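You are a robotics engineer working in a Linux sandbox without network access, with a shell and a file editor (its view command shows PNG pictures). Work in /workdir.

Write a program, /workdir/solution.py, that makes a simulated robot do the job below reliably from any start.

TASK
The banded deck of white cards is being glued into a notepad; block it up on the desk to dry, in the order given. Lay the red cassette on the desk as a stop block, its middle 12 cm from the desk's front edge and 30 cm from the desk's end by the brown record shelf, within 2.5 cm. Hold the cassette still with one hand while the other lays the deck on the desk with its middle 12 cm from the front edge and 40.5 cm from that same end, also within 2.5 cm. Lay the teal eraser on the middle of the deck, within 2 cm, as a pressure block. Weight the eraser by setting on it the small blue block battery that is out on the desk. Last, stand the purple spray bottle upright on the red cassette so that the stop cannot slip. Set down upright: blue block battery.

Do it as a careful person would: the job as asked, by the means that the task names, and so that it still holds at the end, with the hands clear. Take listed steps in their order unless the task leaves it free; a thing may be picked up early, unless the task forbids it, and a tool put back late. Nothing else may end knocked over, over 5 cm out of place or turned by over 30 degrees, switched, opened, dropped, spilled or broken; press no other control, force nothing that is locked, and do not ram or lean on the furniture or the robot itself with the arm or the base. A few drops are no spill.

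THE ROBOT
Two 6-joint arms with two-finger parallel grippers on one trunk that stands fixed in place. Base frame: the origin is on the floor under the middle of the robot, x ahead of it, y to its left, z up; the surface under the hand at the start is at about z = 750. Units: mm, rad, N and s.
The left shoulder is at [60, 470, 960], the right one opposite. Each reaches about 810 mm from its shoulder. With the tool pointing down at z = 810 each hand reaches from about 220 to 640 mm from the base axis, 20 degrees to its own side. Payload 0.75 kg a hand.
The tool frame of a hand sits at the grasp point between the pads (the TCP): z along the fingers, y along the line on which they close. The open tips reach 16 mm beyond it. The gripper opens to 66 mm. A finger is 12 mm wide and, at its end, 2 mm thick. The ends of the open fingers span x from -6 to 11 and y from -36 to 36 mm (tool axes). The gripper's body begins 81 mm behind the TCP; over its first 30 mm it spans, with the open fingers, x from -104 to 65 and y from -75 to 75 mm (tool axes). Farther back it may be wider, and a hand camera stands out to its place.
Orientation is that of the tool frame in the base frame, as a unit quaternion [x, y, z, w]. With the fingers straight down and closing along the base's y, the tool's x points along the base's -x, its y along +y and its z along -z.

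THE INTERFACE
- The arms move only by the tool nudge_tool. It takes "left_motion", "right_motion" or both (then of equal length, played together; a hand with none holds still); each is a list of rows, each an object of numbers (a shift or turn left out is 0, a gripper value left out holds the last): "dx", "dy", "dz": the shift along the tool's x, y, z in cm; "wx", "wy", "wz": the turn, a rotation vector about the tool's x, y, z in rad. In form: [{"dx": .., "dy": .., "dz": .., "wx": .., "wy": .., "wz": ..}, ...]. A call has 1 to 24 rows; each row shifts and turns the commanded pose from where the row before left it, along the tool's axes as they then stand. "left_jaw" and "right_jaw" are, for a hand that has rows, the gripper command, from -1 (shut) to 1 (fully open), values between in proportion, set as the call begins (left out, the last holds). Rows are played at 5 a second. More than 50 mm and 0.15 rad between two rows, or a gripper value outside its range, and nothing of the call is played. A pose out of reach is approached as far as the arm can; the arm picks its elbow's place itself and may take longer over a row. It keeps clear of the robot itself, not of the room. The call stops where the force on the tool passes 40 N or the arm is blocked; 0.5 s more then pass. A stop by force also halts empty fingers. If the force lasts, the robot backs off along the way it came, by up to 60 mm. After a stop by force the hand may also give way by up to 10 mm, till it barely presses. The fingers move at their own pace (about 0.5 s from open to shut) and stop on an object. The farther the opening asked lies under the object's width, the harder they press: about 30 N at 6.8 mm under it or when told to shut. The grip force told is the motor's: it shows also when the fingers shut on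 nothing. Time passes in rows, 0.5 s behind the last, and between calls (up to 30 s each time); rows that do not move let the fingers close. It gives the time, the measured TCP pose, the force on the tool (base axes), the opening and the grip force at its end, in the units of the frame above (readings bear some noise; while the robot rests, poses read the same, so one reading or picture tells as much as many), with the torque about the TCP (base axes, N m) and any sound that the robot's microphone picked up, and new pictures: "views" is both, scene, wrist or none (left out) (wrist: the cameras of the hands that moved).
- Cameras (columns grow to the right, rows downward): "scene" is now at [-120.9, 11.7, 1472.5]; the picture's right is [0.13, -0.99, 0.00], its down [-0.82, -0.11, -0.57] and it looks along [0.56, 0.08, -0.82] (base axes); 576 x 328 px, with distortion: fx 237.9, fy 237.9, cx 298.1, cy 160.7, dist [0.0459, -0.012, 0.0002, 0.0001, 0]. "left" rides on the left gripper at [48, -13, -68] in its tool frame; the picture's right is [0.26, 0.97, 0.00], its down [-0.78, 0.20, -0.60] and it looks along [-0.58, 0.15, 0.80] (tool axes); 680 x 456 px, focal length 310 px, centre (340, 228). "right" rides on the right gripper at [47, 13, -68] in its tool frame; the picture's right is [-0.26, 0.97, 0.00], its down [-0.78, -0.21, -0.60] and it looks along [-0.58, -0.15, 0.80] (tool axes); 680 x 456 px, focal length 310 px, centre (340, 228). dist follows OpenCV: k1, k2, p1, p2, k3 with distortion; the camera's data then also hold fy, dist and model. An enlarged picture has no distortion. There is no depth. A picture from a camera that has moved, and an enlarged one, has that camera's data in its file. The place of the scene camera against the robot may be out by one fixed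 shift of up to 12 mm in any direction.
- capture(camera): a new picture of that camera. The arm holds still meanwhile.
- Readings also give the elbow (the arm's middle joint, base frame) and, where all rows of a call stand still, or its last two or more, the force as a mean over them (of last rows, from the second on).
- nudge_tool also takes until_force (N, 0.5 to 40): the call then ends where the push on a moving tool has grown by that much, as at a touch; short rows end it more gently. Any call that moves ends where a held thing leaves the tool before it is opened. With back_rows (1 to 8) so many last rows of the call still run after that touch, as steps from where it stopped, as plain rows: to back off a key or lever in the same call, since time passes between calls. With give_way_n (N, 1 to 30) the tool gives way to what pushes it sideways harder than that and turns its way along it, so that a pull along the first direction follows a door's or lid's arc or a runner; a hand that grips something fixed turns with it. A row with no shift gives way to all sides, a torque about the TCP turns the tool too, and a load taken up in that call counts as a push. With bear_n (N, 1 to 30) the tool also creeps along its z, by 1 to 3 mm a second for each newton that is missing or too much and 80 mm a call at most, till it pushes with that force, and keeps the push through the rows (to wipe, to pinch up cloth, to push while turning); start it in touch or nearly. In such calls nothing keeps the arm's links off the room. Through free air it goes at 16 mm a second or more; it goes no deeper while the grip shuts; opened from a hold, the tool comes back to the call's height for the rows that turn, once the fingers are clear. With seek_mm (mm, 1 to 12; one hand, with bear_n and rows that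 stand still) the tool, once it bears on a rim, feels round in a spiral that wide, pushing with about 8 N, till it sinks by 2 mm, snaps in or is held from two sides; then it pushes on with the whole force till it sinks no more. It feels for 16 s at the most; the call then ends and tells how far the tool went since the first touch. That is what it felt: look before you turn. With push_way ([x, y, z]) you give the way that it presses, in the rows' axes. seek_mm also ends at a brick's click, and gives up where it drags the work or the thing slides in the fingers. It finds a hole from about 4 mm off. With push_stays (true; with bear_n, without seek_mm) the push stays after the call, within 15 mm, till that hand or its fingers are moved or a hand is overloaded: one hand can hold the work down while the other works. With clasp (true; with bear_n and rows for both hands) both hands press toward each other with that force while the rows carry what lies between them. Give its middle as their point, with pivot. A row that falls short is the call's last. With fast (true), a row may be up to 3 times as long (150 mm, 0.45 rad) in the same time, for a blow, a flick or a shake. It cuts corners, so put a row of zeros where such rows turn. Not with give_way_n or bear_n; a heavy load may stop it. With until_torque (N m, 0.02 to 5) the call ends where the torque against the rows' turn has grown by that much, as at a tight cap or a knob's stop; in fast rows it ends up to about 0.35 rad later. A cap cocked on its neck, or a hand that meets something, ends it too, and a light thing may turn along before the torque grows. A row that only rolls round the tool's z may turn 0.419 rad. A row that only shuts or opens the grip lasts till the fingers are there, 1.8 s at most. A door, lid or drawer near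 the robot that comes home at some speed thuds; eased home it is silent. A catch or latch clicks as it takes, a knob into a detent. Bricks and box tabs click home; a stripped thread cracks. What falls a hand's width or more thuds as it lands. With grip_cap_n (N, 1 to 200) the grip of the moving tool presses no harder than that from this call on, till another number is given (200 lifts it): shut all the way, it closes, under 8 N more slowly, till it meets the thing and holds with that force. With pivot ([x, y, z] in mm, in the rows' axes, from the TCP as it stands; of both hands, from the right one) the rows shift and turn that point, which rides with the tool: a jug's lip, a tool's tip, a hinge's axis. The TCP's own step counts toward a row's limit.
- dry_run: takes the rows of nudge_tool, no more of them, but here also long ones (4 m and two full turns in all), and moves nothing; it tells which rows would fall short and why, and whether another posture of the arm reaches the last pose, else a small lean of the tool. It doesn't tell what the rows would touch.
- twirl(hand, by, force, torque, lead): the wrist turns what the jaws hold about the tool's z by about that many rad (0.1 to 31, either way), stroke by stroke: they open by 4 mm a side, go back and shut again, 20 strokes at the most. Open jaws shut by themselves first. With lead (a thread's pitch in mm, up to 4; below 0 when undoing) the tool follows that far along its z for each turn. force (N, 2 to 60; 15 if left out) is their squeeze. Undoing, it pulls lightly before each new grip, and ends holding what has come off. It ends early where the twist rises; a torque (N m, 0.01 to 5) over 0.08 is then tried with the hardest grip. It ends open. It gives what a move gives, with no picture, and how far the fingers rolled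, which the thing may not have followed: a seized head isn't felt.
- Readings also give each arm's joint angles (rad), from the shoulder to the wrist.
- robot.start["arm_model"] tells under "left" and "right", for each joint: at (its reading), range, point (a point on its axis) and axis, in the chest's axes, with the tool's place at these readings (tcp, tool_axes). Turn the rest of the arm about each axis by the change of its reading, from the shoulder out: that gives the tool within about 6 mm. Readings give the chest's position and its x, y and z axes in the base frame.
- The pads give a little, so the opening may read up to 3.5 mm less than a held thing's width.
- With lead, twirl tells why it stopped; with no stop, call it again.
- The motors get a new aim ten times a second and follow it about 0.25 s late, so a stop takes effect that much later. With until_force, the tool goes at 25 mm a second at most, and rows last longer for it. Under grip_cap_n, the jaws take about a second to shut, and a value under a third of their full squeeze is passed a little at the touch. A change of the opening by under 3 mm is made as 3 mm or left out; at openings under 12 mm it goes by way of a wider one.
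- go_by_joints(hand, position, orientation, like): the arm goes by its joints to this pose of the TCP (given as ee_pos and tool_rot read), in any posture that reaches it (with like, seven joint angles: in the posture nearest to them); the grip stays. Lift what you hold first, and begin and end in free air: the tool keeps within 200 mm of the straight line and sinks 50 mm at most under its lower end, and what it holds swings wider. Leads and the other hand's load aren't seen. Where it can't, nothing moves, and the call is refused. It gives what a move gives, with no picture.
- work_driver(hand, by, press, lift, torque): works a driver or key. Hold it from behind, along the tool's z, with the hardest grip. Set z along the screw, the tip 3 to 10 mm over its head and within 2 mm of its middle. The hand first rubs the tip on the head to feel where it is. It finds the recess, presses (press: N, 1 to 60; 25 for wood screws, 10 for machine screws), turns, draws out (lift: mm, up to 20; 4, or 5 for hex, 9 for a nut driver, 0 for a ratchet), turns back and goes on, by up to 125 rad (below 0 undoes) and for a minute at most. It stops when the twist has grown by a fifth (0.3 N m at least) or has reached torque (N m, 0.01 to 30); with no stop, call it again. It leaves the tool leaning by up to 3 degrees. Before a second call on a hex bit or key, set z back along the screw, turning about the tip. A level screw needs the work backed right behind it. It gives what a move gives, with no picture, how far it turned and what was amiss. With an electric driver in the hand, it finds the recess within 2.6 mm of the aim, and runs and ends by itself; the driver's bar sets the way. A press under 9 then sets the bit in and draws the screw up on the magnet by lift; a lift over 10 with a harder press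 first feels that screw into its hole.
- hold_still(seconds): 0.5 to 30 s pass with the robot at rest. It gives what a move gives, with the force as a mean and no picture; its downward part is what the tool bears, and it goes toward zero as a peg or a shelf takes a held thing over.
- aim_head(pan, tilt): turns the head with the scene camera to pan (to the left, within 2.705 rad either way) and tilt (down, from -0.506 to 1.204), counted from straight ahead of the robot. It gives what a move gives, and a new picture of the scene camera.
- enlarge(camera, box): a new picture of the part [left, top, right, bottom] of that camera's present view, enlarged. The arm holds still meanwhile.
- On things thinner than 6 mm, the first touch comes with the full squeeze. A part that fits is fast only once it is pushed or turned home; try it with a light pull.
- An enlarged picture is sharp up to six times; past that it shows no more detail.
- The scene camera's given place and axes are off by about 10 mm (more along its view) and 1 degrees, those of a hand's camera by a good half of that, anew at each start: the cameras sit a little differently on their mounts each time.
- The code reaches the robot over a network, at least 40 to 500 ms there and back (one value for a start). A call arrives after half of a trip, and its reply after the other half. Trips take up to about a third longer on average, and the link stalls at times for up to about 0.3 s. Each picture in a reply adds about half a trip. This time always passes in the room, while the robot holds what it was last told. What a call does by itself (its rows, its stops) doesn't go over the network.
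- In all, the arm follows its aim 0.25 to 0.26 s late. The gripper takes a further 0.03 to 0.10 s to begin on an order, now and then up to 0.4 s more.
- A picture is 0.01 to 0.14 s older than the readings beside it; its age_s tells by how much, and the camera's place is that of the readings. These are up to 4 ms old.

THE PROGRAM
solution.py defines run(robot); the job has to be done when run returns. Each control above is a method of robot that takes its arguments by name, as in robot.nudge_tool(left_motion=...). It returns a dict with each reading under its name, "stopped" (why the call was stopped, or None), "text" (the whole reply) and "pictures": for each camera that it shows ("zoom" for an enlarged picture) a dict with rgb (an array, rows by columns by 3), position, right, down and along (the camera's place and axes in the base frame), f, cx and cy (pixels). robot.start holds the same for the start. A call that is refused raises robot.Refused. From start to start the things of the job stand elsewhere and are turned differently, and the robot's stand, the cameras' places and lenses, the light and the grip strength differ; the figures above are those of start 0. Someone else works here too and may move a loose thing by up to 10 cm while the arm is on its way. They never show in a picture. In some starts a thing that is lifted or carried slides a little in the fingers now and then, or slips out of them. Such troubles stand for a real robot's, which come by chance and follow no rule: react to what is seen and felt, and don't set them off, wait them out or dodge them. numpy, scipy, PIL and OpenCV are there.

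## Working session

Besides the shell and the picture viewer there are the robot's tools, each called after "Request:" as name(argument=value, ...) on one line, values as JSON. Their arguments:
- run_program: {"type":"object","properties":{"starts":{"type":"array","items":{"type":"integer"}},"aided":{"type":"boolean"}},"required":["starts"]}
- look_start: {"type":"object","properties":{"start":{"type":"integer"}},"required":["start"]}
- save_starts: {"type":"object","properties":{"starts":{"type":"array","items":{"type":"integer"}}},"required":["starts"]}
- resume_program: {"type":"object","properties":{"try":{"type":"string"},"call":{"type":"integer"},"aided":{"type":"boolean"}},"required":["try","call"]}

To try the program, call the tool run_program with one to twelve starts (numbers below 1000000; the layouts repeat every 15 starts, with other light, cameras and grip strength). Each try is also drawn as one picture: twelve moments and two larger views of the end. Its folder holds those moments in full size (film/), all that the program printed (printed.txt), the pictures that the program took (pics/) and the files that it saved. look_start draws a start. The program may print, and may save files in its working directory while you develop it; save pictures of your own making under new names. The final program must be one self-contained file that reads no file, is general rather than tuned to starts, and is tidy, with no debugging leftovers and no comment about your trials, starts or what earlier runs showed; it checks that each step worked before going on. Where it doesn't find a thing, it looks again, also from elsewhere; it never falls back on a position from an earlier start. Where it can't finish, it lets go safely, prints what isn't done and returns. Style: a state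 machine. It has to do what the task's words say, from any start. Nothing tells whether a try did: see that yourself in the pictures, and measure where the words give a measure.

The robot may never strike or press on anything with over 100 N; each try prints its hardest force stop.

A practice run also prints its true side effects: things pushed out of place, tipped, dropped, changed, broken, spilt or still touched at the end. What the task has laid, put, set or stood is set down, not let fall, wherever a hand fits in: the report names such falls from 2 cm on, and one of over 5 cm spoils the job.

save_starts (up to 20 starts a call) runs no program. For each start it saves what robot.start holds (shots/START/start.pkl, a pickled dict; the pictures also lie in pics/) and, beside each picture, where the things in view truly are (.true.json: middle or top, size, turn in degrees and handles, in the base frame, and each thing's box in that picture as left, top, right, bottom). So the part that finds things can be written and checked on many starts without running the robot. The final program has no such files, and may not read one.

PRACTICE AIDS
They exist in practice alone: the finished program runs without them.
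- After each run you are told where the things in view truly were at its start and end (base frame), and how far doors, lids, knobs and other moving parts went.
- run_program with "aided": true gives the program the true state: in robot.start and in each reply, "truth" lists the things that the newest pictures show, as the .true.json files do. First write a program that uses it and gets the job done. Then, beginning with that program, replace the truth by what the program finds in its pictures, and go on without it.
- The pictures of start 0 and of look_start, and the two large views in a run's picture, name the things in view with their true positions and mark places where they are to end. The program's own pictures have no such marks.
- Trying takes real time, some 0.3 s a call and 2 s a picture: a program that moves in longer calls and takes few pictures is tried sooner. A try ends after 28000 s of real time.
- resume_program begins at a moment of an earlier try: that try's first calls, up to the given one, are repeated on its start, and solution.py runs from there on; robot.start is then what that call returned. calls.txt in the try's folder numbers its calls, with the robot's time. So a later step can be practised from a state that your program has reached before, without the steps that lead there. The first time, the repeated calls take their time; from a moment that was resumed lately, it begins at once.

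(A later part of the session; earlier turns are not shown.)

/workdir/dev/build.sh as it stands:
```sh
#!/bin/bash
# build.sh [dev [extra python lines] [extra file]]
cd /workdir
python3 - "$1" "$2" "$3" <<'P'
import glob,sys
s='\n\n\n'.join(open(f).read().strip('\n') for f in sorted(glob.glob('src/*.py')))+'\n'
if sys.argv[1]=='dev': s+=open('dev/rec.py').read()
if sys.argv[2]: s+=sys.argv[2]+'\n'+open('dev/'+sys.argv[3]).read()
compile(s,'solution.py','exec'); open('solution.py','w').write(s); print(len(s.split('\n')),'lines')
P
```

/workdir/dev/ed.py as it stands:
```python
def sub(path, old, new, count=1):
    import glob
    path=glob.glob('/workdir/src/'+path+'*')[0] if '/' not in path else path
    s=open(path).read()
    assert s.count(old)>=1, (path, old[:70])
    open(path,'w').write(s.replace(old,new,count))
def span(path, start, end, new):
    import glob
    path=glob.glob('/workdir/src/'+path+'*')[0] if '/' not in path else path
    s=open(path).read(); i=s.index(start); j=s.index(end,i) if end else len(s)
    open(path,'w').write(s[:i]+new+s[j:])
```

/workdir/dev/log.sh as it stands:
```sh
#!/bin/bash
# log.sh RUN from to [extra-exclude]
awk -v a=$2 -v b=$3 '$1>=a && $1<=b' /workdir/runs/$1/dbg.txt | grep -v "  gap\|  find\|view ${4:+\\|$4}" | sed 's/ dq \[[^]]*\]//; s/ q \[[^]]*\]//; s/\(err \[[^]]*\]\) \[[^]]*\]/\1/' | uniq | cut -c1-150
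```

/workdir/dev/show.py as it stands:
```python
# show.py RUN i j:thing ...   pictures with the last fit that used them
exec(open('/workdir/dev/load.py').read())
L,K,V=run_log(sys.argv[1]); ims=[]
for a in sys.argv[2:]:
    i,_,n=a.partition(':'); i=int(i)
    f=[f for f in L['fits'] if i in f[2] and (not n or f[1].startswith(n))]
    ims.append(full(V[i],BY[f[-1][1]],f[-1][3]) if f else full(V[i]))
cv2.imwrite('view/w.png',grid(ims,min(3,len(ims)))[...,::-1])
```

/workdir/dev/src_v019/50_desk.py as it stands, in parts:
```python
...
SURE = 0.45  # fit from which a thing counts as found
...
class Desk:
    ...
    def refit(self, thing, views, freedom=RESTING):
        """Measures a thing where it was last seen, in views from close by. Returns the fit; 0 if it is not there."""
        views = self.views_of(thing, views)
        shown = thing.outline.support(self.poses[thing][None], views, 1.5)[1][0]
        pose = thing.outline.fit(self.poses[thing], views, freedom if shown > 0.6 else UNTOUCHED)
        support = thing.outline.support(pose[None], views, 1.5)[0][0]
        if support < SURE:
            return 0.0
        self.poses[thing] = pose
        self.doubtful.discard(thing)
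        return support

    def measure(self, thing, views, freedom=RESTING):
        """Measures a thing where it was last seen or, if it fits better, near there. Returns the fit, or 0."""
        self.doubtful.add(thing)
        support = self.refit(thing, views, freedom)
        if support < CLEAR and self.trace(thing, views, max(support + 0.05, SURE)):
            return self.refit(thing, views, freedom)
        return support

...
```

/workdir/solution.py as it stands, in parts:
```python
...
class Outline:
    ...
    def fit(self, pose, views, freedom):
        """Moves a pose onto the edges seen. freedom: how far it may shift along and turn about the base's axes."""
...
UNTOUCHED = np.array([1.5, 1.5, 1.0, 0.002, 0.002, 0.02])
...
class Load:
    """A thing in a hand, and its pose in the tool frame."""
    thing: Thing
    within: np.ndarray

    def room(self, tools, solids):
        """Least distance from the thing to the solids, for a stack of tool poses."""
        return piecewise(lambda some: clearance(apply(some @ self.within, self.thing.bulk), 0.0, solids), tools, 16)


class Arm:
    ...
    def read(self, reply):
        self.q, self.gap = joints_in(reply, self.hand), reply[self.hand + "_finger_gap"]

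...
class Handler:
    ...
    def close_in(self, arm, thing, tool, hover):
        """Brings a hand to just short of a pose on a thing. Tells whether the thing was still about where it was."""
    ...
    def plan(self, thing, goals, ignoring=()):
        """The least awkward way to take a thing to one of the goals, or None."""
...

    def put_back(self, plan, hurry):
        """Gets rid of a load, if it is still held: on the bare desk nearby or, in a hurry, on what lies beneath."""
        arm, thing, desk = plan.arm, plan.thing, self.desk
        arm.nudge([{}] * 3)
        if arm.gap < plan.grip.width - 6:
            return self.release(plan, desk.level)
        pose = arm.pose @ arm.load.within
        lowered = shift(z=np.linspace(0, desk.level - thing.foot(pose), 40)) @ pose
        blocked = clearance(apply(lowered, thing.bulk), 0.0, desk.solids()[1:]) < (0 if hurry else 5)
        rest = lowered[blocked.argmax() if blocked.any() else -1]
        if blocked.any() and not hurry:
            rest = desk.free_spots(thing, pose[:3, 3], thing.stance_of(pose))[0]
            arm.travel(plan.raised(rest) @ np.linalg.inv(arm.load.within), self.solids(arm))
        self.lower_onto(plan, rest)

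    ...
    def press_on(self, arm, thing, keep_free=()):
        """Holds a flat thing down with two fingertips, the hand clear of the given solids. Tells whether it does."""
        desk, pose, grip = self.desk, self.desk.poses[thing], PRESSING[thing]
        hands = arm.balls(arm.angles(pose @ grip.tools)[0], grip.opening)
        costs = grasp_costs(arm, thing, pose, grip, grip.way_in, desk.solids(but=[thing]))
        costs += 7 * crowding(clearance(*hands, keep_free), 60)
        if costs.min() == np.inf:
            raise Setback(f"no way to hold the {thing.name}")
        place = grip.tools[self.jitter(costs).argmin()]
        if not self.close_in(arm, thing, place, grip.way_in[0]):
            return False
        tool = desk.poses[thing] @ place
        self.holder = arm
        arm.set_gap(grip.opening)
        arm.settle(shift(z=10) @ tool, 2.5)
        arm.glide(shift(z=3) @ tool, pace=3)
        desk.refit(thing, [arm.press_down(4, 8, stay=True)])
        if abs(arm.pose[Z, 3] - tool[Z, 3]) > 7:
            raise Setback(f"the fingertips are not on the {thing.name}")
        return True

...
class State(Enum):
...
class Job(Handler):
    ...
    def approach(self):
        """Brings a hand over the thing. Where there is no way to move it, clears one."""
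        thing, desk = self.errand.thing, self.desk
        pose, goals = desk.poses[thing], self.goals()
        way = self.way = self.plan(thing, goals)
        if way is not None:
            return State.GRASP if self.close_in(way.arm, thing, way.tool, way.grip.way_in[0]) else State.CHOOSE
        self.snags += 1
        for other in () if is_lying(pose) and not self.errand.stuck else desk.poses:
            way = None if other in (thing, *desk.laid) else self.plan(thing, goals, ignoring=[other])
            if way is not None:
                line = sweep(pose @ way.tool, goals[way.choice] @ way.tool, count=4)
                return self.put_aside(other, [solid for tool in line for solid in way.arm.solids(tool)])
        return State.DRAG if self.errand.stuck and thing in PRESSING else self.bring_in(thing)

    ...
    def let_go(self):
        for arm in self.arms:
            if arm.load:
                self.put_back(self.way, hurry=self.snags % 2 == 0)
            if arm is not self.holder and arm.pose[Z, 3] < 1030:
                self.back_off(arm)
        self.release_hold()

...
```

```bash
cd /workdir && cat > /tmp/e.py <<'E'
exec(open('/workdir/dev/ed.py').read())
span('50', '''        shown = thing.outline.support(self.poses[thing][None], views, 1.5)[1][0]
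        pose = thing.outline.fit(self.poses[thing], views, freedom if''', '''    def measure(''', '''        poses = np.array([thing.outline.fit(self.poses[thing], views, leeway) for leeway in (UNTOUCHED, freedom)])
        support, shown = thing.outline.support(poses, views, 1.5)
        best = int(shown[0] > 0.6 and support[1] > support[0] - 0.04)  # it stays put unless the views tell otherwise
        if support[best] < SURE:
            return 0.0
        self.poses[thing] = poses[best]
        self.doubtful.discard(thing)
        return support[best]

''')
sub('70', '''        if way is not None:
            return State.GRASP if self.close_in(way.arm, thing, way.tool, way.grip.way_in[0]) else State.CHOOSE
        self.snags += 1
''', '''        if way is not None and self.close_in(way.arm, thing, way.tool, way.grip.way_in[0]):
            return State.GRASP
        self.snags += 1
        if way is not None:
            return State.CHOOSE
''')
sub('60', '''        if not self.close_in(arm, thing, place, grip.way_in[0]):
            return False
''', '''        if not self.close_in(arm, thing, place, grip.way_in[0]):
            self.snags += 1
            return False
''')
sub('60', '''    def put_back(self, plan, hurry):
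        """Gets rid of a load, if it is still held: on the bare desk nearby or, in a hurry, on what lies beneath."""
        arm, thing, desk = plan.arm, plan.thing, self.desk
''', '''    def put_back(self, plan):
        """Gets rid of a load, if it is still held: on the bare desk nearby or, failing that, on what lies beneath."""
        arm, thing, desk = plan.arm, plan.thing, self.desk
        hurry, arm.load.stranded = arm.load.stranded, not arm.load.stranded
''')
sub('40', '''    within: np.ndarray

    def room''', '''    within: np.ndarray
    stranded: bool = False  # the last try to take it to a free spot failed

    def room''')
sub('70', 'self.put_back(self.way, hurry=self.snags % 2 == 0)', 'self.put_back(self.way)')
E
python3 /tmp/e.py; dev/build.sh; awk 'length>120' solution.py; sed -n '/def refit/,/def watch/p' src/50_desk.py; dev/log.sh 020_start86 205 345 | grep -v "watch\|travel"
```

```text
1822 lines
    def refit(self, thing, views, freedom=RESTING):
        """Measures a thing where it was last seen, in views from close by. Returns the fit; 0 if it is not there."""
        views = self.views_of(thing, views)
        poses = np.array([thing.outline.fit(self.poses[thing], views, leeway) for leeway in (UNTOUCHED, freedom)])
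        support, shown = thing.outline.support(poses, views, 1.5)
        best = int(shown[0] > 0.6 and support[1] > support[0] - 0.04)  # it stays put unless the views tell otherwise
        if support[best] < SURE:
            return 0.0
        self.poses[thing] = poses[best]
        self.doubtful.discard(thing)
        return support[best]

    def measure(self, thing, views, freedom=RESTING):
        """Measures a thing where it was last seen or, if it fits better, near there. Returns the fit, or 0."""
        self.doubtful.add(thing)
        support = self.refit(thing, views, freedom)
        if support < CLEAR and self.trace(thing, views, max(support + 0.05, SURE)):
            return self.refit(thing, views, freedom)
        return support

    def watch(self, view):
 206.3 #64   glide left (339.7 72.6 774.9 y89.2 t16.5) err [ 0.2 -0.9  1.2] F [-2.5, 6.6, 5.6] gap 66.0
 208.1 #65   glide left (352.7 72.5 774.9 y89.2 t16.5) err [-2.5 -1.8  1. ] F [-8.9, 11.9, 4.3] gap 66.0
 209.6 #66   glide left (352.7 72.5 774.9 y89.2 t16.5) err [ 0.3 -0.8 -0.2] F [-8.0, 9.7, 7.1] gap 66.0
 212.6 #67   glide left (361.6 71.1 767.9 y89.2 t10.0) err [ 2.5 -0.4  4.4] F [-11.4, 12.5, 2.9] gap 66.0
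 214.2 #68   glide left (361.6 71.1 767.9 y89.2 t10.0) err [ 2.7 -0.3  2.5] F [-2.2, 3.5, 5.0] gap 66.0
 215.8 #69   glide left (361.6 71.1 767.9 y89.2 t10.0) err [ 0.4  1.  -1.3] F [-9.5, 12.2, 3.7] gap 66.0
 220.1 #71 STOPPED stopped in row 6 (left hand): the held thing left the tool; the commanded pose is now the measured one
 220.1 #71 SAID CARRY: stopped in row 6 (left hand): the held thing left the tool; the commanded pose is now the measured one
 220.1 #71 RECOVER
 220.1 #71 PUT_BACK
 225.8 #74   glide left (359.1 78.5 811.5 y89.0 t8.8) err [ 1.2 -0.1 -0.7] F [8.9, -11.0, -8.0] gap 66.0
 229.3 #76   glide left (361.0 86.1 860.2 y89.1 t8.9) err [ 0.8  0.4 -0.9] F [-1.2, 0.6, -9.1] gap 66.0
 235.6 #79 SEEK cassette
 260.3 #87 search cassette [25, 26, 27] True (363.1 73.5 749.7 y-91.8 t0.0)  sup 0.95 shown 3.00
 260.3 #87 APPROACH
 260.3 #87 PLAN cassette left (363.3 78.9 766.9 y-91.8 t10.0) -> (371.0 -0.6 765.8 y-90.0 t10.0) grip 0 
 268.6 #91 refit cassette [29] True (363.1 73.9 749.0 y-91.6 t0.0)  sup 0.91 shown 1.00
 271.1 #92   glide left (363.4 84.5 795.7 y-91.6 t10.0) err [-0.5 -1.4  2.6] F [0.9, -3.4, 6.3] gap 66.0
 272.3 #93 refit cassette [30] True (363.1 73.9 749.4 y-91.6 t0.0)  sup 0.89 shown 0.83
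 272.3 #93 refit cassette [29, 30] True (363.1 73.9 749.3 y-91.6 t0.0)  sup 0.94 shown 1.83
 272.3 #93 GRASP
 275.4 #94   glide left (349.2 83.0 785.0 y-91.6 t16.5) err [ 2.  -0.6 -1.1] F [9.8, -13.0, -6.7] gap 66.0
 277.0 #95   glide left (349.2 83.0 785.0 y-91.6 t16.5) err [-0.  -0.5  0.2] F [9.1, -13.2, -7.3] gap 66.0
 278.8 #96   glide left (351.9 80.9 773.5 y-91.6 t16.5) err [-1.  -1.2  1.2] F [-8.5, 10.3, 4.5] gap 66.0
 280.5 #97   glide left (364.9 80.5 773.5 y-91.6 t16.5) err [ 0.2 -0.6  0.8] F [-10.9, 12.4, 2.9] gap 66.0
 283.5 #98   glide left (373.7 79.0 766.5 y-91.6 t10.0) err [ 0.8 -0.6  0.7] F [-8.7, 8.3, 4.2] gap 66.0
 287.1 #100   glide left (375.1 77.8 787.4 y-91.6 t10.4) err [-1.1  0.6 -3.3] F [0.8, -2.4, -9.6] gap 62.3
 291.8 #102 STOPPED stopped in row 9 (left hand): the held thing left the tool; the commanded pose is now the measured one
 291.8 #102 SAID CARRY: stopped in row 9 (left hand): the held thing left the tool; the commanded pose is now the measured one
 291.8 #102 RECOVER
 291.8 #102 PUT_BACK
 297.4 #105   glide left (372.6 2.6 818.8 y-89.9 t10.1) err [-0.2  0.8 -1.2] F [10.4, -15.5, -6.3] gap 66.0
 301.0 #107   glide left (373.0 12.1 866.8 y-89.8 t9.7) err [ 0.3  1.  -1.2] F [-0.7, 0.1, -8.1] gap 66.0
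 308.6 #111 SEEK cassette
 333.1 #118 search cassette [34, 35, 36] False (371.9 -7.4 748.5 y-89.9 t0.0)  sup 0.85 shown 3.00
 333.1 #118 refit cassette [34, 35, 36] True (371.3 -7.0 748.2 y-90.3 t0.0)  sup 0.69 shown 3.00
 333.1 #118 APPROACH
 333.1 #118 PLAN cassette right (371.3 -5.9 766.5 y-90.3 t10.0) -> (371.0 -4.9 766.9 y-90.0 t10.0) grip 0 
 344.6 #123 refit cassette [38] True (372.3 -6.2 748.1 y-90.4 t0.0)  sup 0.88 shown 1.00
```

```bash
cd /workdir && awk '$1>=308 && $1<=334' runs/020_start86/dbg.txt | grep "find\|search\|refit\|watch" | cut -c1-170; rm -f view/w.png; python3 dev/show.py 020_start86 34:cass 35:cass 36:cass; grep -h "search .* False" runs/019_*/dbg.txt runs/020_*/dbg.txt | cut -c1-140
```

```text
 308.6 #111 watch 33 deck 0.87/1.00 eras 0.84/1.00 batt 0.89/1.00 bott 0.78/1.00 cass 0.89/1.00 DOUBT cassette
 333.1 #118     find cassette (371.3 -7.0 748.2 y-90.3 t0.0) 0.42
 333.1 #118 search cassette [34, 35, 36] False (371.9 -7.4 748.5 y-89.9 t0.0)  sup 0.85 shown 3.00
 333.1 #118 refit cassette [34, 35, 36] True (371.3 -7.0 748.2 y-90.3 t0.0)  sup 0.69 shown 3.00
 333.1 #118 search cassette [34, 35, 36] False (371.9 -7.4 748.5 y-89.9 t0.0)  sup 0.85 shown 3.00
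```

View /workdir/view/w.png

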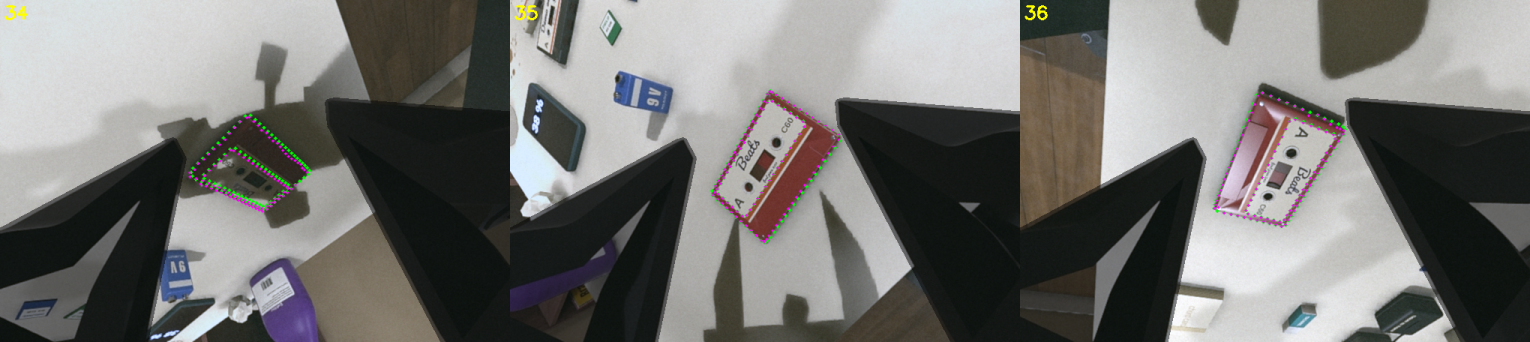

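```bash
cd /workdir && python3 dev/tplan.py 1 7 0,2,6,13 | cut -c1-220; dev/build.sh dev
```

```text
0 bottle(446 136 y32) cass:l0 q1.9 0° | hold 30° | deck:r0 q1.9 0° | eras:r0 q1.9 0° | batt:r0 q1.1 20° | bott:l0 q1.2 10° | "done" 1s
2 deck(352 -115 y-110) (493 122)aside bott:l0 q1.2 20° | cass:l1 q1.8 10° | hold 30° | deck:r0 q1.8 10° | eras:r0 q1.5 0° | batt:r0 q1.2 20° | bott:l0 q1.3 30° | "done" 4s
6 bottle(354 233 y-70) cass:l0 q1.5 20° | hold 20° | deck:r0 q2.1 0° | eras:r0 q1.7 0° | batt:r0 q1.1 20° | bott:l0 q1.9 10° | "done" 2s
13 cassette(284 207 y-76) cass:l1 q1.8 20° | hold 20° | deck:r0 q1.9 0° | eras:r0 q1.4 0° | batt:l0 q1.2 10° | bott:l0 q1.6 0° | "done" 2s
peak MB 114
1920 lines
```

Request:
run_program(starts=[94,95,96,97,98,99,100,101,102,103,104,105])

```text
start 94: the program ran to its end; ended at 469 s after 221 calls; force stops 0; side effects: none; picture: runs/021_start94/film.png
truly, at the start (base frame, mm): cassette middle [325.0, 247.0, 755.0], turned -90.0 degrees; desk front top [395.0, -650.0, 750.0], turned -90.0 degrees; banded card deck middle [342.0, -97.0, 755.0], turned -90.0 degrees; eraser middle [493.0, -217.0, 756.0], turned -90.0 degrees; block battery middle [466.0, 40.0, 774.0], turned -124.0 degrees; desk cleaner bottle middle [440.0, 277.0, 862.0], turned 17.0 degrees; desk cleaner bottle trigger middle [411.0, 269.0, 930.0], turned to -0.0 degrees (shut 0.0, open 20.0); crumpled paper ball middle [601.0, 341.0, 770.0], turned -90.0 degrees; mobile phone middle [670.0, 250.0, 754.0], turned -84.0 degrees; card reader middle [635.0, -50.0, 763.0], turned -90.0 degrees; memory card middle [616.0, 88.0, 751.0], turned -105.0 degrees; usb dock middle [650.0, -170.0, 764.0], turned -90.0 degrees; memory card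 middle [606.0, 41.0, 751.0], turned -80.0 degrees; usb stick middle [605.0, -284.0, 754.0], turned -20.0 degrees; reader cord middle [683.0, -117.0, 754.0]; usb stick middle [647.0, -270.0, 754.0], turned -12.0 degrees
truly, at the end (base frame, mm): cassette middle [369.0, 92.0, 755.0], turned -90.0 degrees; desk front top [395.0, -650.0, 750.0], turned -90.0 degrees; banded card deck middle [366.0, -12.0, 755.0], turned -90.0 degrees; eraser middle [367.0, -6.0, 767.0], turned -90.0 degrees; block battery middle [365.0, -9.0, 797.0], turned -91.0 degrees; desk cleaner bottle middle [362.0, 86.0, 872.0], turned 89.0 degrees; desk cleaner bottle trigger middle [362.0, 56.0, 940.0], turned to -0.0 degrees (shut 0.0, open 20.0)
truly, parts that move: desk cleaner bottle trigger turns from 0 (shut) to 20 (open) degrees: -0 at the start, -0 to -0 on the way, -0 at the end; top drawer unit drawer slides from 0 (shut) to 455 (open) mm: 0 at the start, 0 to 0 on the way, 0 at the end; tape forward key slides from 0 (shut) to 2 (open) mm: -0 at the start, -0 to -0 on the way, -0 at the end; tape rewind key slides from 0 (shut) to 2 (open) mm: -0 at the start, -0 to -0 on the way, -0 at the end; tape play key slides from 0 (shut) to 2 (open) mm: -0 at the start, -0 to -0 on the way, -0 at the end; tape stop key slides from 0 (shut) to 2 (open) mm: -0 at the start, -0 to -0 on the way, -0 at the end; pitch wheel turns from -40 (shut) to 40 (open) degrees: -0 at the start, -0 to -0 on the way, -0 at the end; modulation wheel turns from 0 (shut) to 80 (open) degrees: -0 at the start, -0 to -0 on the way, -0 at the end
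done
t 468.8 calls 221 views 76 cpu 29

start 95: the program ran to its end; ended at 483 s after 233 calls; force stops 0; side effects: none; picture: runs/021_start95/film.png
truly, at the start (base frame, mm): cassette middle [324.0, 165.0, 755.0], turned -90.0 degrees; desk front top [395.0, -650.0, 750.0], turned -90.0 degrees; banded card deck middle [328.0, -118.0, 755.0], turned -90.0 degrees; eraser middle [462.0, -76.0, 756.0], turned -90.0 degrees; block battery middle [476.0, 31.0, 774.0], turned -73.0 degrees; desk cleaner bottle middle [442.0, 197.0, 862.0], turned -178.0 degrees; crumpled paper ball middle [601.0, 341.0, 770.0], turned -90.0 degrees; memory card middle [616.0, 88.0, 751.0], turned -105.0 degrees; mobile phone middle [670.0, 250.0, 754.0], turned -84.0 degrees; memory card middle [606.0, 41.0, 751.0], turned -80.0 degrees; cassette middle [720.0, 120.0, 755.0], turned -82.0 degrees
truly, at the end (base frame, mm): cassette middle [372.0, 95.0, 755.0], turned -90.0 degrees; desk front top [395.0, -650.0, 750.0], turned -90.0 degrees; banded card deck middle [366.0, -10.0, 755.0], turned -90.0 degrees; eraser middle [367.0, -6.0, 767.0], turned -89.0 degrees; block battery middle [370.0, -5.0, 797.0], turned -89.0 degrees; desk cleaner bottle middle [368.0, 106.0, 872.0], turned -91.0 degrees; desk cleaner bottle trigger middle [368.0, 136.0, 940.0], turned to -0.0 degrees (shut 0.0, open 20.0)
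truly, parts that move: desk cleaner bottle trigger turns from 0 (shut) to 20 (open) degrees: -0 at the start, -0 to -0 on the way, -0 at the end; tape rewind key slides from 0 (shut) to 2 (open) mm: -0 at the start, -0 to -0 on the way, -0 at the end; tape play key slides from 0 (shut) to 2 (open) mm: -0 at the start, -0 to -0 on the way, -0 at the end; tape forward key slides from 0 (shut) to 2 (open) mm: -0 at the start, -0 to -0 on the way, -0 at the end; pitch wheel turns from -40 (shut) to 40 (open) degrees: -0 at the start, -0 to -0 on the way, -0 at the end; top drawer unit drawer slides from 0 (shut) to 455 (open) mm: 0 at the start, 0 to 0 on the way, 0 at the end; tape stop key slides from 0 (shut) to 2 (open) mm: -0 at the start, -0 to -0 on the way, -0 at the end; octave down button slides from 0 (shut) to 2 (open) mm: -0 at the start, -0 to -0 on the way, -0 at the end
done
t 482.3 calls 233 views 81 cpu 32

start 96: the program ran to its end; ended at 505 s after 218 calls; force stops 0; side effects: none; picture: runs/021_start96/film.png
truly, at the start (base frame, mm): cassette middle [290.0, 119.0, 755.0], turned -90.0 degrees; desk front top [345.0, -750.0, 750.0], turned -90.0 degrees; banded card deck middle [278.0, -191.0, 755.0], turned -90.0 degrees; eraser middle [446.0, -252.0, 756.0], turned -90.0 degrees; block battery middle [419.0, 15.0, 774.0], turned 82.0 degrees; desk cleaner bottle middle [432.0, 195.0, 862.0], turned -64.0 degrees; desk cleaner bottle trigger middle [419.0, 222.0, 930.0], turned to -0.0 degrees (shut 0.0, open 20.0); crumpled paper ball middle [551.0, 241.0, 770.0], turned -90.0 degrees; card reader middle [585.0, -150.0, 763.0], turned -90.0 degrees; memory card middle [556.0, -59.0, 751.0], turned -80.0 degrees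; mobile phone middle [620.0, 150.0, 754.0], turned -84.0 degrees; memory card middle [566.0, -12.0, 751.0], turned -105.0 degrees; usb dock middle [600.0, -270.0, 764.0], turned -90.0 degrees
truly, at the end (base frame, mm): cassette middle [320.0, -4.0, 755.0], turned -90.0 degrees; desk front top [345.0, -750.0, 750.0], turned -90.0 degrees; banded card deck middle [316.0, -111.0, 755.0], turned -91.0 degrees; eraser middle [317.0, -107.0, 767.0], turned -90.0 degrees; block battery middle [319.0, -106.0, 797.0], turned 90.0 degrees; desk cleaner bottle middle [320.0, 7.0, 872.0], turned -90.0 degrees; desk cleaner bottle trigger middle [320.0, 38.0, 940.0], turned to -0.0 degrees (shut 0.0, open 20.0)
truly, parts that move: desk cleaner bottle trigger turns from 0 (shut) to 20 (open) degrees: -0 at the start, -0 to -0 on the way, -0 at the end; pitch wheel turns from -40 (shut) to 40 (open) degrees: -0 at the start, -0 to -0 on the way, -0 at the end; tape rewind key slides from 0 (shut) to 2 (open) mm: -0 at the start, -0 to -0 on the way, -0 at the end; tape play key slides from 0 (shut) to 2 (open) mm: -0 at the start, -0 to -0 on the way, -0 at the end; tape forward key slides from 0 (shut) to 2 (open) mm: -0 at the start, -0 to -0 on the way, -0 at the end; microphone switch turns from -10 (shut) to 10 (open) degrees: -10 at the start, -10 to -10 on the way, -10 at the end
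done
t 503.9 calls 218 views 74 cpu 29

start 97: the program ran to its end; ended at 516 s after 236 calls; force stops 0; side effects: none; picture: runs/021_start97/film.png
truly, at the start (base frame, mm): cassette middle [430.0, 174.0, 755.0], turned -90.0 degrees; desk front top [445.0, -650.0, 750.0], turned -90.0 degrees; banded card deck middle [416.0, -123.0, 755.0], turned -90.0 degrees; eraser middle [526.0, -102.0, 756.0], turned -90.0 degrees; block battery middle [508.0, 101.0, 774.0], turned 66.0 degrees; desk cleaner bottle middle [564.0, 231.0, 862.0], turned -107.0 degrees; desk cleaner bottle trigger middle [573.0, 260.0, 930.0], turned to -0.0 degrees (shut 0.0, open 20.0); card reader middle [685.0, -50.0, 763.0], turned -90.0 degrees; memory card middle [656.0, 41.0, 751.0], turned -80.0 degrees
truly, at the end (base frame, mm): cassette middle [418.0, 99.0, 755.0], turned 89.0 degrees; desk front top [445.0, -650.0, 750.0], turned -90.0 degrees; banded card deck middle [413.0, -7.0, 755.0], turned -89.0 degrees; eraser middle [413.0, -6.0, 767.0], turned -89.0 degrees; block battery middle [415.0, -8.0, 797.0], turned 91.0 degrees; desk cleaner bottle middle [418.0, 107.0, 872.0], turned -90.0 degrees; desk cleaner bottle trigger middle [418.0, 138.0, 940.0], turned to -0.0 degrees (shut 0.0, open 20.0)
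truly, parts that move: desk cleaner bottle trigger turns from 0 (shut) to 20 (open) degrees: -0 at the start, -0 to -0 on the way, -0 at the end; top drawer unit drawer slides from 0 (shut) to 455 (open) mm: 0 at the start, 0 to 0 on the way, 0 at the end; tape rewind key slides from 0 (shut) to 2 (open) mm: -0 at the start, -0 to -0 on the way, -0 at the end; tape play key slides from 0 (shut) to 2 (open) mm: -0 at the start, -0 to -0 on the way, -0 at the end; pitch wheel turns from -40 (shut) to 40 (open) degrees: -0 at the start, -0 to -0 on the way, -0 at the end; tape forward key slides from 0 (shut) to 2 (open) mm: -0 at the start, -0 to -0 on the way, -0 at the end; tape eject key slides from 0 (shut) to 2 (open) mm: -0 at the start, -0 to -0 on the way, -0 at the end
done
t 515.6 calls 236 views 78 cpu 31

start 98: the program ran to its end; ended at 576 s after 232 calls; force stops 0; side effects: none; picture: runs/021_start98/film.png
truly, at the start (base frame, mm): cassette middle [336.0, 68.0, 755.0], turned -90.0 degrees; desk front top [395.0, -750.0, 750.0], turned -90.0 degrees; banded card deck middle [335.0, -252.0, 755.0], turned -90.0 degrees; eraser middle [488.0, -238.0, 756.0], turned -90.0 degrees; block battery middle [514.0, -61.0, 774.0], turned -64.0 degrees; desk cleaner bottle middle [461.0, 168.0, 862.0], turned -1.0 degrees; desk cleaner bottle trigger middle [430.0, 168.0, 930.0], turned to -0.0 degrees (shut 0.0, open 20.0); card reader middle [635.0, -150.0, 763.0], turned -90.0 degrees; memory card middle [606.0, -59.0, 751.0], turned -80.0 degrees; usb dock middle [650.0, -270.0, 764.0], turned -90.0 degrees; memory card middle [616.0, -12.0, 751.0], turned -105.0 degrees; usb stick middle [605.0, -384.0, 754.0], turned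 -20.0 degrees; reader cord middle [683.0, -217.0, 754.0]; usb stick middle [647.0, -370.0, 754.0], turned -12.0 degrees; mobile phone middle [670.0, 150.0, 754.0], turned -84.0 degrees
truly, at the end (base frame, mm): cassette middle [363.0, -1.0, 755.0], turned -91.0 degrees; desk front top [395.0, -750.0, 750.0], turned -90.0 degrees; banded card deck middle [363.0, -106.0, 755.0], turned -90.0 degrees; eraser middle [364.0, -105.0, 767.0], turned -89.0 degrees; block battery middle [365.0, -105.0, 797.0], turned -90.0 degrees; desk cleaner bottle middle [361.0, 11.0, 872.0], turned -90.0 degrees; desk cleaner bottle trigger middle [361.0, 42.0, 940.0], turned to -0.0 degrees (shut 0.0, open 20.0)
truly, parts that move: desk cleaner bottle trigger turns from 0 (shut) to 20 (open) degrees: -0 at the start, -0 to -0 on the way, -0 at the end; tape rewind key slides from 0 (shut) to 2 (open) mm: -0 at the start, -0 to -0 on the way, -0 at the end; tape play key slides from 0 (shut) to 2 (open) mm: -0 at the start, -0 to -0 on the way, -0 at the end; top drawer unit drawer slides from 0 (shut) to 455 (open) mm: 0 at the start, 0 to 0 on the way, 0 at the end; pitch wheel turns from -40 (shut) to 40 (open) degrees: -0 at the start, -0 to -0 on the way, -0 at the end; modulation wheel turns from 0 (shut) to 80 (open) degrees: -0 at the start, -0 to -0 on the way, -0 at the end; tape eject key slides from 0 (shut) to 2 (open) mm: -0 at the start, -0 to -0 on the way, -0 at the end; tape forward key slides from 0 (shut) to 2 (open) mm: -0 at the start, -0 to -0 on the way, -0 at the end
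done
t 575.6 calls 232 views 80 cpu 32

start 99: the program ran to its end; ended at 570 s after 266 calls; force stops 0; side effects: none; picture: runs/021_start99/film.png
truly, at the start (base frame, mm): cassette middle [306.0, 110.0, 755.0], turned -90.0 degrees; desk front top [395.0, -750.0, 750.0], turned -90.0 degrees; banded card deck middle [313.0, -232.0, 755.0], turned -90.0 degrees; eraser middle [409.0, -281.0, 756.0], turned -90.0 degrees; block battery middle [476.0, -57.0, 774.0], turned -39.0 degrees; desk cleaner bottle middle [474.0, 188.0, 862.0], turned 131.0 degrees; desk cleaner bottle trigger middle [494.0, 165.0, 930.0], turned to -0.0 degrees (shut 0.0, open 20.0); crumpled paper ball middle [601.0, 241.0, 770.0], turned -90.0 degrees; card reader middle [635.0, -150.0, 763.0], turned -90.0 degrees; usb dock middle [650.0, -270.0, 764.0], turned -90.0 degrees; memory card middle [606.0, -59.0, 751.0], turned -80.0 degrees; memory card middle [616.0, -12.0, 751.0], turned -105.0 degrees; usb stick middle [605.0, -384.0, 754.0], turned -20.0 degrees; mobile phone middle [670.0, 150.0, 754.0], turned -84.0 degrees; reader cord middle [683.0, -217.0, 754.0]; usb stick middle [647.0, -370.0, 754.0], turned -12.0 degrees
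truly, at the end (base frame, mm): cassette middle [370.0, -5.0, 755.0], turned 90.0 degrees; desk front top [395.0, -750.0, 750.0], turned -90.0 degrees; banded card deck middle [367.0, -108.0, 755.0], turned -90.0 degrees; eraser middle [365.0, -107.0, 767.0], turned -90.0 degrees; block battery middle [366.0, -106.0, 797.0], turned -90.0 degrees; desk cleaner bottle middle [372.0, -8.0, 872.0], turned 89.0 degrees
truly, parts that move: desk cleaner bottle trigger turns from 0 (shut) to 20 (open) degrees: -0 at the start, -0 to -0 on the way, -0 at the end; tape rewind key slides from 0 (shut) to 2 (open) mm: -0 at the start, -0 to -0 on the way, -0 at the end; top drawer unit drawer slides from 0 (shut) to 455 (open) mm: 0 at the start, 0 to 0 on the way, 0 at the end; tape play key slides from 0 (shut) to 2 (open) mm: -0 at the start, -0 to -0 on the way, -0 at the end; microphone switch turns from -10 (shut) to 10 (open) degrees: -10 at the start, -10 to -10 on the way, -10 at the end; tape stop key slides from 0 (shut) to 2 (open) mm: -0 at the start, -0 to -0 on the way, -0 at the end; pitch wheel turns from -40 (shut) to 40 (open) degrees: -0 at the start, -0 to -0 on the way, -0 at the end; tape forward key slides from 0 (shut) to 2 (open) mm: -0 at the start, -0 to -0 on the way, -0 at the end
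done
t 569.8 calls 266 views 91 cpu 41

start 100: the program ran to its end; ended at 687 s after 301 calls; force stops 0; side effects: none; picture: runs/021_start100/film.png
truly, at the start (base frame, mm): cassette middle [387.0, 148.0, 755.0], turned -90.0 degrees; desk front top [445.0, -700.0, 750.0], turned -90.0 degrees; banded card deck middle [387.0, -202.0, 755.0], turned -90.0 degrees; eraser middle [530.0, -150.0, 756.0], turned -90.0 degrees; block battery middle [507.0, 4.0, 774.0], turned -130.0 degrees; desk cleaner bottle middle [501.0, 189.0, 862.0], turned -42.0 degrees; desk cleaner bottle trigger middle [478.0, 209.0, 930.0], turned to -0.0 degrees (shut 0.0, open 20.0); crumpled paper ball middle [651.0, 291.0, 770.0], turned -90.0 degrees; memory card middle [666.0, 38.0, 751.0], turned -105.0 degrees; memory card middle [656.0, -9.0, 751.0], turned -80.0 degrees
truly, at the end (base frame, mm): cassette middle [421.0, 43.0, 755.0], turned -90.0 degrees; desk front top [445.0, -700.0, 750.0], turned -90.0 degrees; banded card deck middle [416.0, -63.0, 755.0], turned -90.0 degrees; eraser middle [417.0, -56.0, 767.0], turned -90.0 degrees; block battery middle [418.0, -56.0, 797.0], turned -91.0 degrees; desk cleaner bottle middle [418.0, 49.0, 872.0], turned -90.0 degrees; desk cleaner bottle trigger middle [418.0, 80.0, 940.0], turned to -0.0 degrees (shut 0.0, open 20.0)
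truly, parts that move: desk cleaner bottle trigger turns from 0 (shut) to 20 (open) degrees: -0 at the start, -0 to -0 on the way, -0 at the end; top drawer unit drawer slides from 0 (shut) to 455 (open) mm: 0 at the start, 0 to 0 on the way, 0 at the end; tape rewind key slides from 0 (shut) to 2 (open) mm: -0 at the start, -0 to -0 on the way, -0 at the end; tape play key slides from 0 (shut) to 2 (open) mm: -0 at the start, -0 to -0 on the way, -0 at the end; tape forward key slides from 0 (shut) to 2 (open) mm: -0 at the start, -0 to -0 on the way, -0 at the end; pitch wheel turns from -40 (shut) to 40 (open) degrees: -0 at the start, -0 to -0 on the way, -0 at the end; tape eject key slides from 0 (shut) to 2 (open) mm: -0 at the start, -0 to -0 on the way, -0 at the end
GRASP: missed the cassette
CARRY: stopped in row 7 (right hand): the held thing left the tool; the commanded pose is now the measured one
done
t 686.1 calls 301 views 97 cpu 35

start 101: the program ran to its end; ended at 468 s after 228 calls; force stops 0; side effects: none; picture: runs/021_start101/film.png
truly, at the start (base frame, mm): cassette middle [344.0, 79.0, 755.0], turned -90.0 degrees; desk front top [395.0, -750.0, 750.0], turned -90.0 degrees; banded card deck middle [354.0, -230.0, 755.0], turned -90.0 degrees; eraser middle [499.0, -215.0, 756.0], turned -90.0 degrees; block battery middle [499.0, 13.0, 774.0], turned -74.0 degrees; desk cleaner bottle middle [512.0, 219.0, 862.0], turned 180.0 degrees; desk cleaner bottle trigger middle [543.0, 219.0, 930.0], turned to -0.0 degrees (shut 0.0, open 20.0); card reader middle [635.0, -150.0, 763.0], turned -90.0 degrees; usb dock middle [650.0, -270.0, 764.0], turned -90.0 degrees; usb stick middle [605.0, -384.0, 754.0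], turned -20.0 degrees; memory card middle [606.0, -59.0, 751.0], turned -80.0 degrees; usb stick middle [647.0, -370.0, 754.0], turned -12.0 degrees; reader cord middle [683.0, -217.0, 754.0]; memory card middle [616.0, -12.0, 751.0], turned -105.0 degrees; usb stick middle [678.0, -405.0, 754.0], turned 10.0 degrees; microphone receiver middle [619.0, -480.0, 754.0], turned -5.0 degrees
truly, at the end (base frame, mm): cassette middle [369.0, -6.0, 755.0], turned -89.0 degrees; desk front top [395.0, -750.0, 750.0], turned -90.0 degrees; banded card deck middle [367.0, -111.0, 755.0], turned -88.0 degrees; eraser middle [368.0, -112.0, 767.0], turned -88.0 degrees; block battery middle [366.0, -112.0, 797.0], turned -89.0 degrees; desk cleaner bottle middle [367.0, -14.0, 872.0], turned 91.0 degrees; desk cleaner bottle trigger middle [368.0, -44.0, 940.0], turned to -0.0 degrees (shut 0.0, open 20.0)
truly, parts that move: desk cleaner bottle trigger turns from 0 (shut) to 20 (open) degrees: -0 at the start, -0 to -0 on the way, -0 at the end; tape rewind key slides from 0 (shut) to 2 (open) mm: -0 at the start, -0 to -0 on the way, -0 at the end; top drawer unit drawer slides from 0 (shut) to 455 (open) mm: 0 at the start, 0 to 0 on the way, 0 at the end; tape play key slides from 0 (shut) to 2 (open) mm: -0 at the start, -0 to -0 on the way, -0 at the end; tape eject key slides from 0 (shut) to 2 (open) mm: -0 at the start, -0 to -0 on the way, -0 at the end; tape stop key slides from 0 (shut) to 2 (open) mm: -0 at the start, -0 to -0 on the way, -0 at the end
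done
t 467.4 calls 228 views 76 cpu 30

start 102: the program ran to its end; ended at 531 s after 227 calls; force stops 0; side effects: none; picture: runs/021_start102/film.png
truly, at the start (base frame, mm): cassette middle [325.0, 110.0, 755.0], turned -90.0 degrees; desk front top [395.0, -700.0, 750.0], turned -90.0 degrees; banded card deck middle [324.0, -136.0, 755.0], turned -90.0 degrees; eraser middle [411.0, -154.0, 756.0], turned -90.0 degrees; block battery middle [498.0, 12.0, 774.0], turned 37.0 degrees; desk cleaner bottle middle [495.0, 96.0, 862.0], turned 67.0 degrees; desk cleaner bottle trigger middle [482.0, 68.0, 930.0], turned to -0.0 degrees (shut 0.0, open 20.0); crumpled paper ball middle [601.0, 291.0, 770.0], turned -90.0 degrees; memory card middle [616.0, 38.0, 751.0], turned -105.0 degrees; memory card middle [606.0, -9.0, 751.0], turned -80.0 degrees; mobile phone middle [670.0, 200.0, 754.0], turned -84.0 degrees
truly, at the end (base frame, mm): cassette middle [367.0, 48.0, 755.0], turned -90.0 degrees; desk front top [395.0, -700.0, 750.0], turned -90.0 degrees; banded card deck middle [364.0, -56.0, 755.0], turned -90.0 degrees; eraser middle [363.0, -58.0, 767.0], turned -90.0 degrees; block battery middle [363.0, -57.0, 797.0], turned 89.0 degrees; desk cleaner bottle middle [368.0, 40.0, 872.0], turned 91.0 degrees
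truly, parts that move: desk cleaner bottle trigger turns from 0 (shut) to 20 (open) degrees: -0 at the start, -0 to -0 on the way, -0 at the end; tape rewind key slides from 0 (shut) to 2 (open) mm: -0 at the start, -0 to -0 on the way, -0 at the end; top drawer unit drawer slides from 0 (shut) to 455 (open) mm: 0 at the start, 0 to 0 on the way, 0 at the end; tape play key slides from 0 (shut) to 2 (open) mm: -0 at the start, -0 to -0 on the way, -0 at the end; tape forward key slides from 0 (shut) to 2 (open) mm: -0 at the start, -0 to -0 on the way, -0 at the end; pitch wheel turns from -40 (shut) to 40 (open) degrees: -0 at the start, -0 to -0 on the way, -0 at the end; modulation wheel turns from 0 (shut) to 80 (open) degrees: -0 at the start, -0 to -0 on the way, -0 at the end
done
t 530.3 calls 227 views 81 cpu 32

start 103: the program ran to its end; ended at 626 s after 269 calls; force stops 0; side effects: none; picture: runs/021_start103/film.png
truly, at the start (base frame, mm): cassette middle [277.0, 150.0, 755.0], turned -90.0 degrees; desk front top [345.0, -700.0, 750.0], turned -90.0 degrees; banded card deck middle [258.0, -129.0, 755.0], turned -90.0 degrees; eraser middle [418.0, -121.0, 756.0], turned -90.0 degrees; block battery middle [395.0, 64.0, 774.0], turned 44.0 degrees; desk cleaner bottle middle [422.0, 246.0, 862.0], turned -175.0 degrees; desk cleaner bottle trigger middle [453.0, 248.0, 930.0], turned to -0.0 degrees (shut 0.0, open 20.0); card reader middle [585.0, -100.0, 763.0], turned -90.0 degrees; memory card middle [556.0, -9.0, 751.0], turned -80.0 degrees; usb dock middle [600.0, -220.0, 764.0], turned -90.0 degrees; memory card middle [566.0, 38.0, 751.0], turned -105.0 degrees; reader cord middle [633.0, -167.0, 754.0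]; usb stick middle [555.0, -334.0, 754.0], turned -20.0 degrees; usb stick middle [597.0, -320.0, 754.0], turned -12.0 degrees
truly, at the end (base frame, mm): cassette middle [322.0, 46.0, 755.0], turned 89.0 degrees; desk front top [345.0, -700.0, 750.0], turned -90.0 degrees; banded card deck middle [317.0, -60.0, 755.0], turned -90.0 degrees; eraser middle [319.0, -55.0, 767.0], turned -90.0 degrees; block battery middle [318.0, -55.0, 797.0], turned -91.0 degrees; desk cleaner bottle middle [319.0, 53.0, 872.0], turned -90.0 degrees; desk cleaner bottle trigger middle [319.0, 84.0, 940.0], turned to -0.0 degrees (shut 0.0, open 20.0); pitch wheel middle [555.0, -565.0, 790.0], turned to -0.0 degrees (shut -40.0, open 40.0)
truly, parts that move: desk cleaner bottle trigger turns from 0 (shut) to 20 (open) degrees: -0 at the start, -0 to -0 on the way, -0 at the end; pitch wheel turns from -40 (shut) to 40 (open) degrees: -0 at the start, -0 to -0 on the way, -0 at the end; modulation wheel turns from 0 (shut) to 80 (open) degrees: -0 at the start, -0 to -0 on the way, -0 at the end; tape rewind key slides from 0 (shut) to 2 (open) mm: -0 at the start, -0 to -0 on the way, -0 at the end; tape play key slides from 0 (shut) to 2 (open) mm: -0 at the start, -0 to -0 on the way, -0 at the end; tape forward key slides from 0 (shut) to 2 (open) mm: -0 at the start, -0 to -0 on the way, -0 at the end; microphone switch turns from -10 (shut) to 10 (open) degrees: -10 at the start, -10 to -10 on the way, -10 at the end; tape eject key slides from 0 (shut) to 2 (open) mm: -0 at the start, -0 to -0 on the way, -0 at the end
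done
t 625.2 calls 269 views 88 cpu 40

start 104: the program ran to its end; ended at 582 s after 267 calls; force stops 0; side effects: none; picture: runs/021_start104/film.png
truly, at the start (base frame, mm): cassette middle [283.0, 110.0, 755.0], turned -90.0 degrees; desk front top [345.0, -700.0, 750.0], turned -90.0 degrees; banded card deck middle [286.0, -175.0, 755.0], turned -90.0 degrees; eraser middle [422.0, -107.0, 756.0], turned -90.0 degrees; block battery middle [449.0, 19.0, 774.0], turned 115.0 degrees; desk cleaner bottle middle [476.0, 175.0, 862.0], turned 94.0 degrees; desk cleaner bottle trigger middle [477.0, 144.0, 930.0], turned to -0.0 degrees (shut 0.0, open 20.0); crumpled paper ball middle [551.0, 291.0, 770.0], turned -90.0 degrees; memory card middle [566.0, 38.0, 751.0], turned -105.0 degrees; memory card middle [556.0, -9.0, 751.0], turned -80.0 degrees; mobile phone middle [620.0, 200.0, 754.0], turned -84.0 degrees; card reader middle [585.0, -100.0, 763.0], turned -90.0 degrees; usb dock middle [600.0, -220.0, 764.0], turned -90.0 degrees; usb stick middle [555.0, -334.0, 754.0], turned -20.0 degrees; reader cord middle [633.0, -167.0, 754.0]; cassette middle [670.0, 70.0, 755.0], turned -82.0 degrees
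truly, at the end (base frame, mm): cassette middle [325.0, 40.0, 755.0], turned -90.0 degrees; desk front top [345.0, -700.0, 750.0], turned -90.0 degrees; banded card deck middle [316.0, -66.0, 755.0], turned -90.0 degrees; eraser middle [316.0, -63.0, 767.0], turned -90.0 degrees; block battery middle [315.0, -65.0, 797.0], turned 91.0 degrees; desk cleaner bottle middle [325.0, 29.0, 872.0], turned 91.0 degrees; pitch wheel middle [555.0, -565.0, 790.0], turned to -0.0 degrees (shut -40.0, open 40.0); modulation wheel middle [556.0, -595.0, 790.0], turned to -0.0 degrees (shut 0.0, open 80.0)
truly, parts that move: desk cleaner bottle trigger turns from 0 (shut) to 20 (open) degrees: -0 at the start, -0 to -0 on the way, -0 at the end; pitch wheel turns from -40 (shut) to 40 (open) degrees: -0 at the start, -0 to -0 on the way, -0 at the end; volume slider slides from 0 (shut) to 44 (open) mm: 22 at the start, 22 to 22 on the way, 22 at the end; modulation wheel turns from 0 (shut) to 80 (open) degrees: -0 at the start, -0 to -0 on the way, -0 at the end; tape rewind key slides from 0 (shut) to 2 (open) mm: -0 at the start, -0 to -0 on the way, -0 at the end; tape play key slides from 0 (shut) to 2 (open) mm: -0 at the start, -0 to -0 on the way, -0 at the end; tape forward key slides from 0 (shut) to 2 (open) mm: -0 at the start, -0 to -0 on the way, -0 at the end; tape stop key slides from 0 (shut) to 2 (open) mm: -0 at the start, -0 to -0 on the way, -0 at the end
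CARRY: stopped in row 8 (right hand): the held thing left the tool; the commanded pose is now the measured one
done
t 581.2 calls 267 views 88 cpu 32

start 105: the program ran to its end; ended at 451 s after 221 calls; force stops 0; side effects: none; picture: runs/021_start105/film.png
truly, at the start (base frame, mm): cassette middle [261.0, 133.0, 755.0], turned -90.0 degrees; desk front top [345.0, -700.0, 750.0], turned -90.0 degrees; banded card deck middle [268.0, -119.0, 755.0], turned -90.0 degrees; eraser middle [336.0, -198.0, 756.0], turned -90.0 degrees; block battery middle [476.0, -23.0, 774.0], turned 59.0 degrees; desk cleaner bottle middle [369.0, 183.0, 862.0], turned 48.0 degrees; desk cleaner bottle trigger middle [349.0, 160.0, 930.0], turned to -0.0 degrees (shut 0.0, open 20.0); crumpled paper ball middle [551.0, 291.0, 770.0], turned -90.0 degrees; mobile phone middle [620.0, 200.0, 754.0], turned -84.0 degrees; memory card middle [566.0, 38.0, 751.0], turned -105.0 degrees; memory card middle [556.0, -9.0, 751.0], turned -80.0 degrees; card reader middle [585.0, -100.0, 763.0], turned -90.0 degrees
truly, at the end (base frame, mm): cassette middle [317.0, 47.0, 755.0], turned -89.0 degrees; desk front top [345.0, -700.0, 750.0], turned -90.0 degrees; banded card deck middle [320.0, -61.0, 755.0], turned -90.0 degrees; eraser middle [320.0, -59.0, 767.0], turned -90.0 degrees; block battery middle [321.0, -57.0, 797.0], turned 90.0 degrees; desk cleaner bottle middle [316.0, 39.0, 872.0], turned 91.0 degrees; pitch wheel middle [555.0, -565.0, 790.0], turned to -0.0 degrees (shut -40.0, open 40.0); modulation wheel middle [555.0, -595.0, 790.0], turned to -0.0 degrees (shut 0.0, open 80.0)
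truly, parts that move: desk cleaner bottle trigger turns from 0 (shut) to 20 (open) degrees: -0 at the start, -0 to -0 on the way, -0 at the end; pitch wheel turns from -40 (shut) to 40 (open) degrees: -0 at the start, -0 to -0 on the way, -0 at the end; modulation wheel turns from 0 (shut) to 80 (open) degrees: -0 at the start, -0 to -0 on the way, -0 at the end; tape rewind key slides from 0 (shut) to 2 (open) mm: -0 at the start, -0 to -0 on the way, -0 at the end; tape play key slides from 0 (shut) to 2 (open) mm: -0 at the start, -0 to -0 on the way, -0 at the end; tape forward key slides from 0 (shut) to 2 (open) mm: -0 at the start, -0 to -0 on the way, -0 at the end; microphone switch turns from -10 (shut) to 10 (open) degrees: -10 at the start, -10 to -10 on the way, -10 at the end; tape eject key slides from 0 (shut) to 2 (open) mm: -0 at the start, -0 to -0 on the way, -0 at the end
done
t 451.3 calls 221 views 76 cpu 30
```

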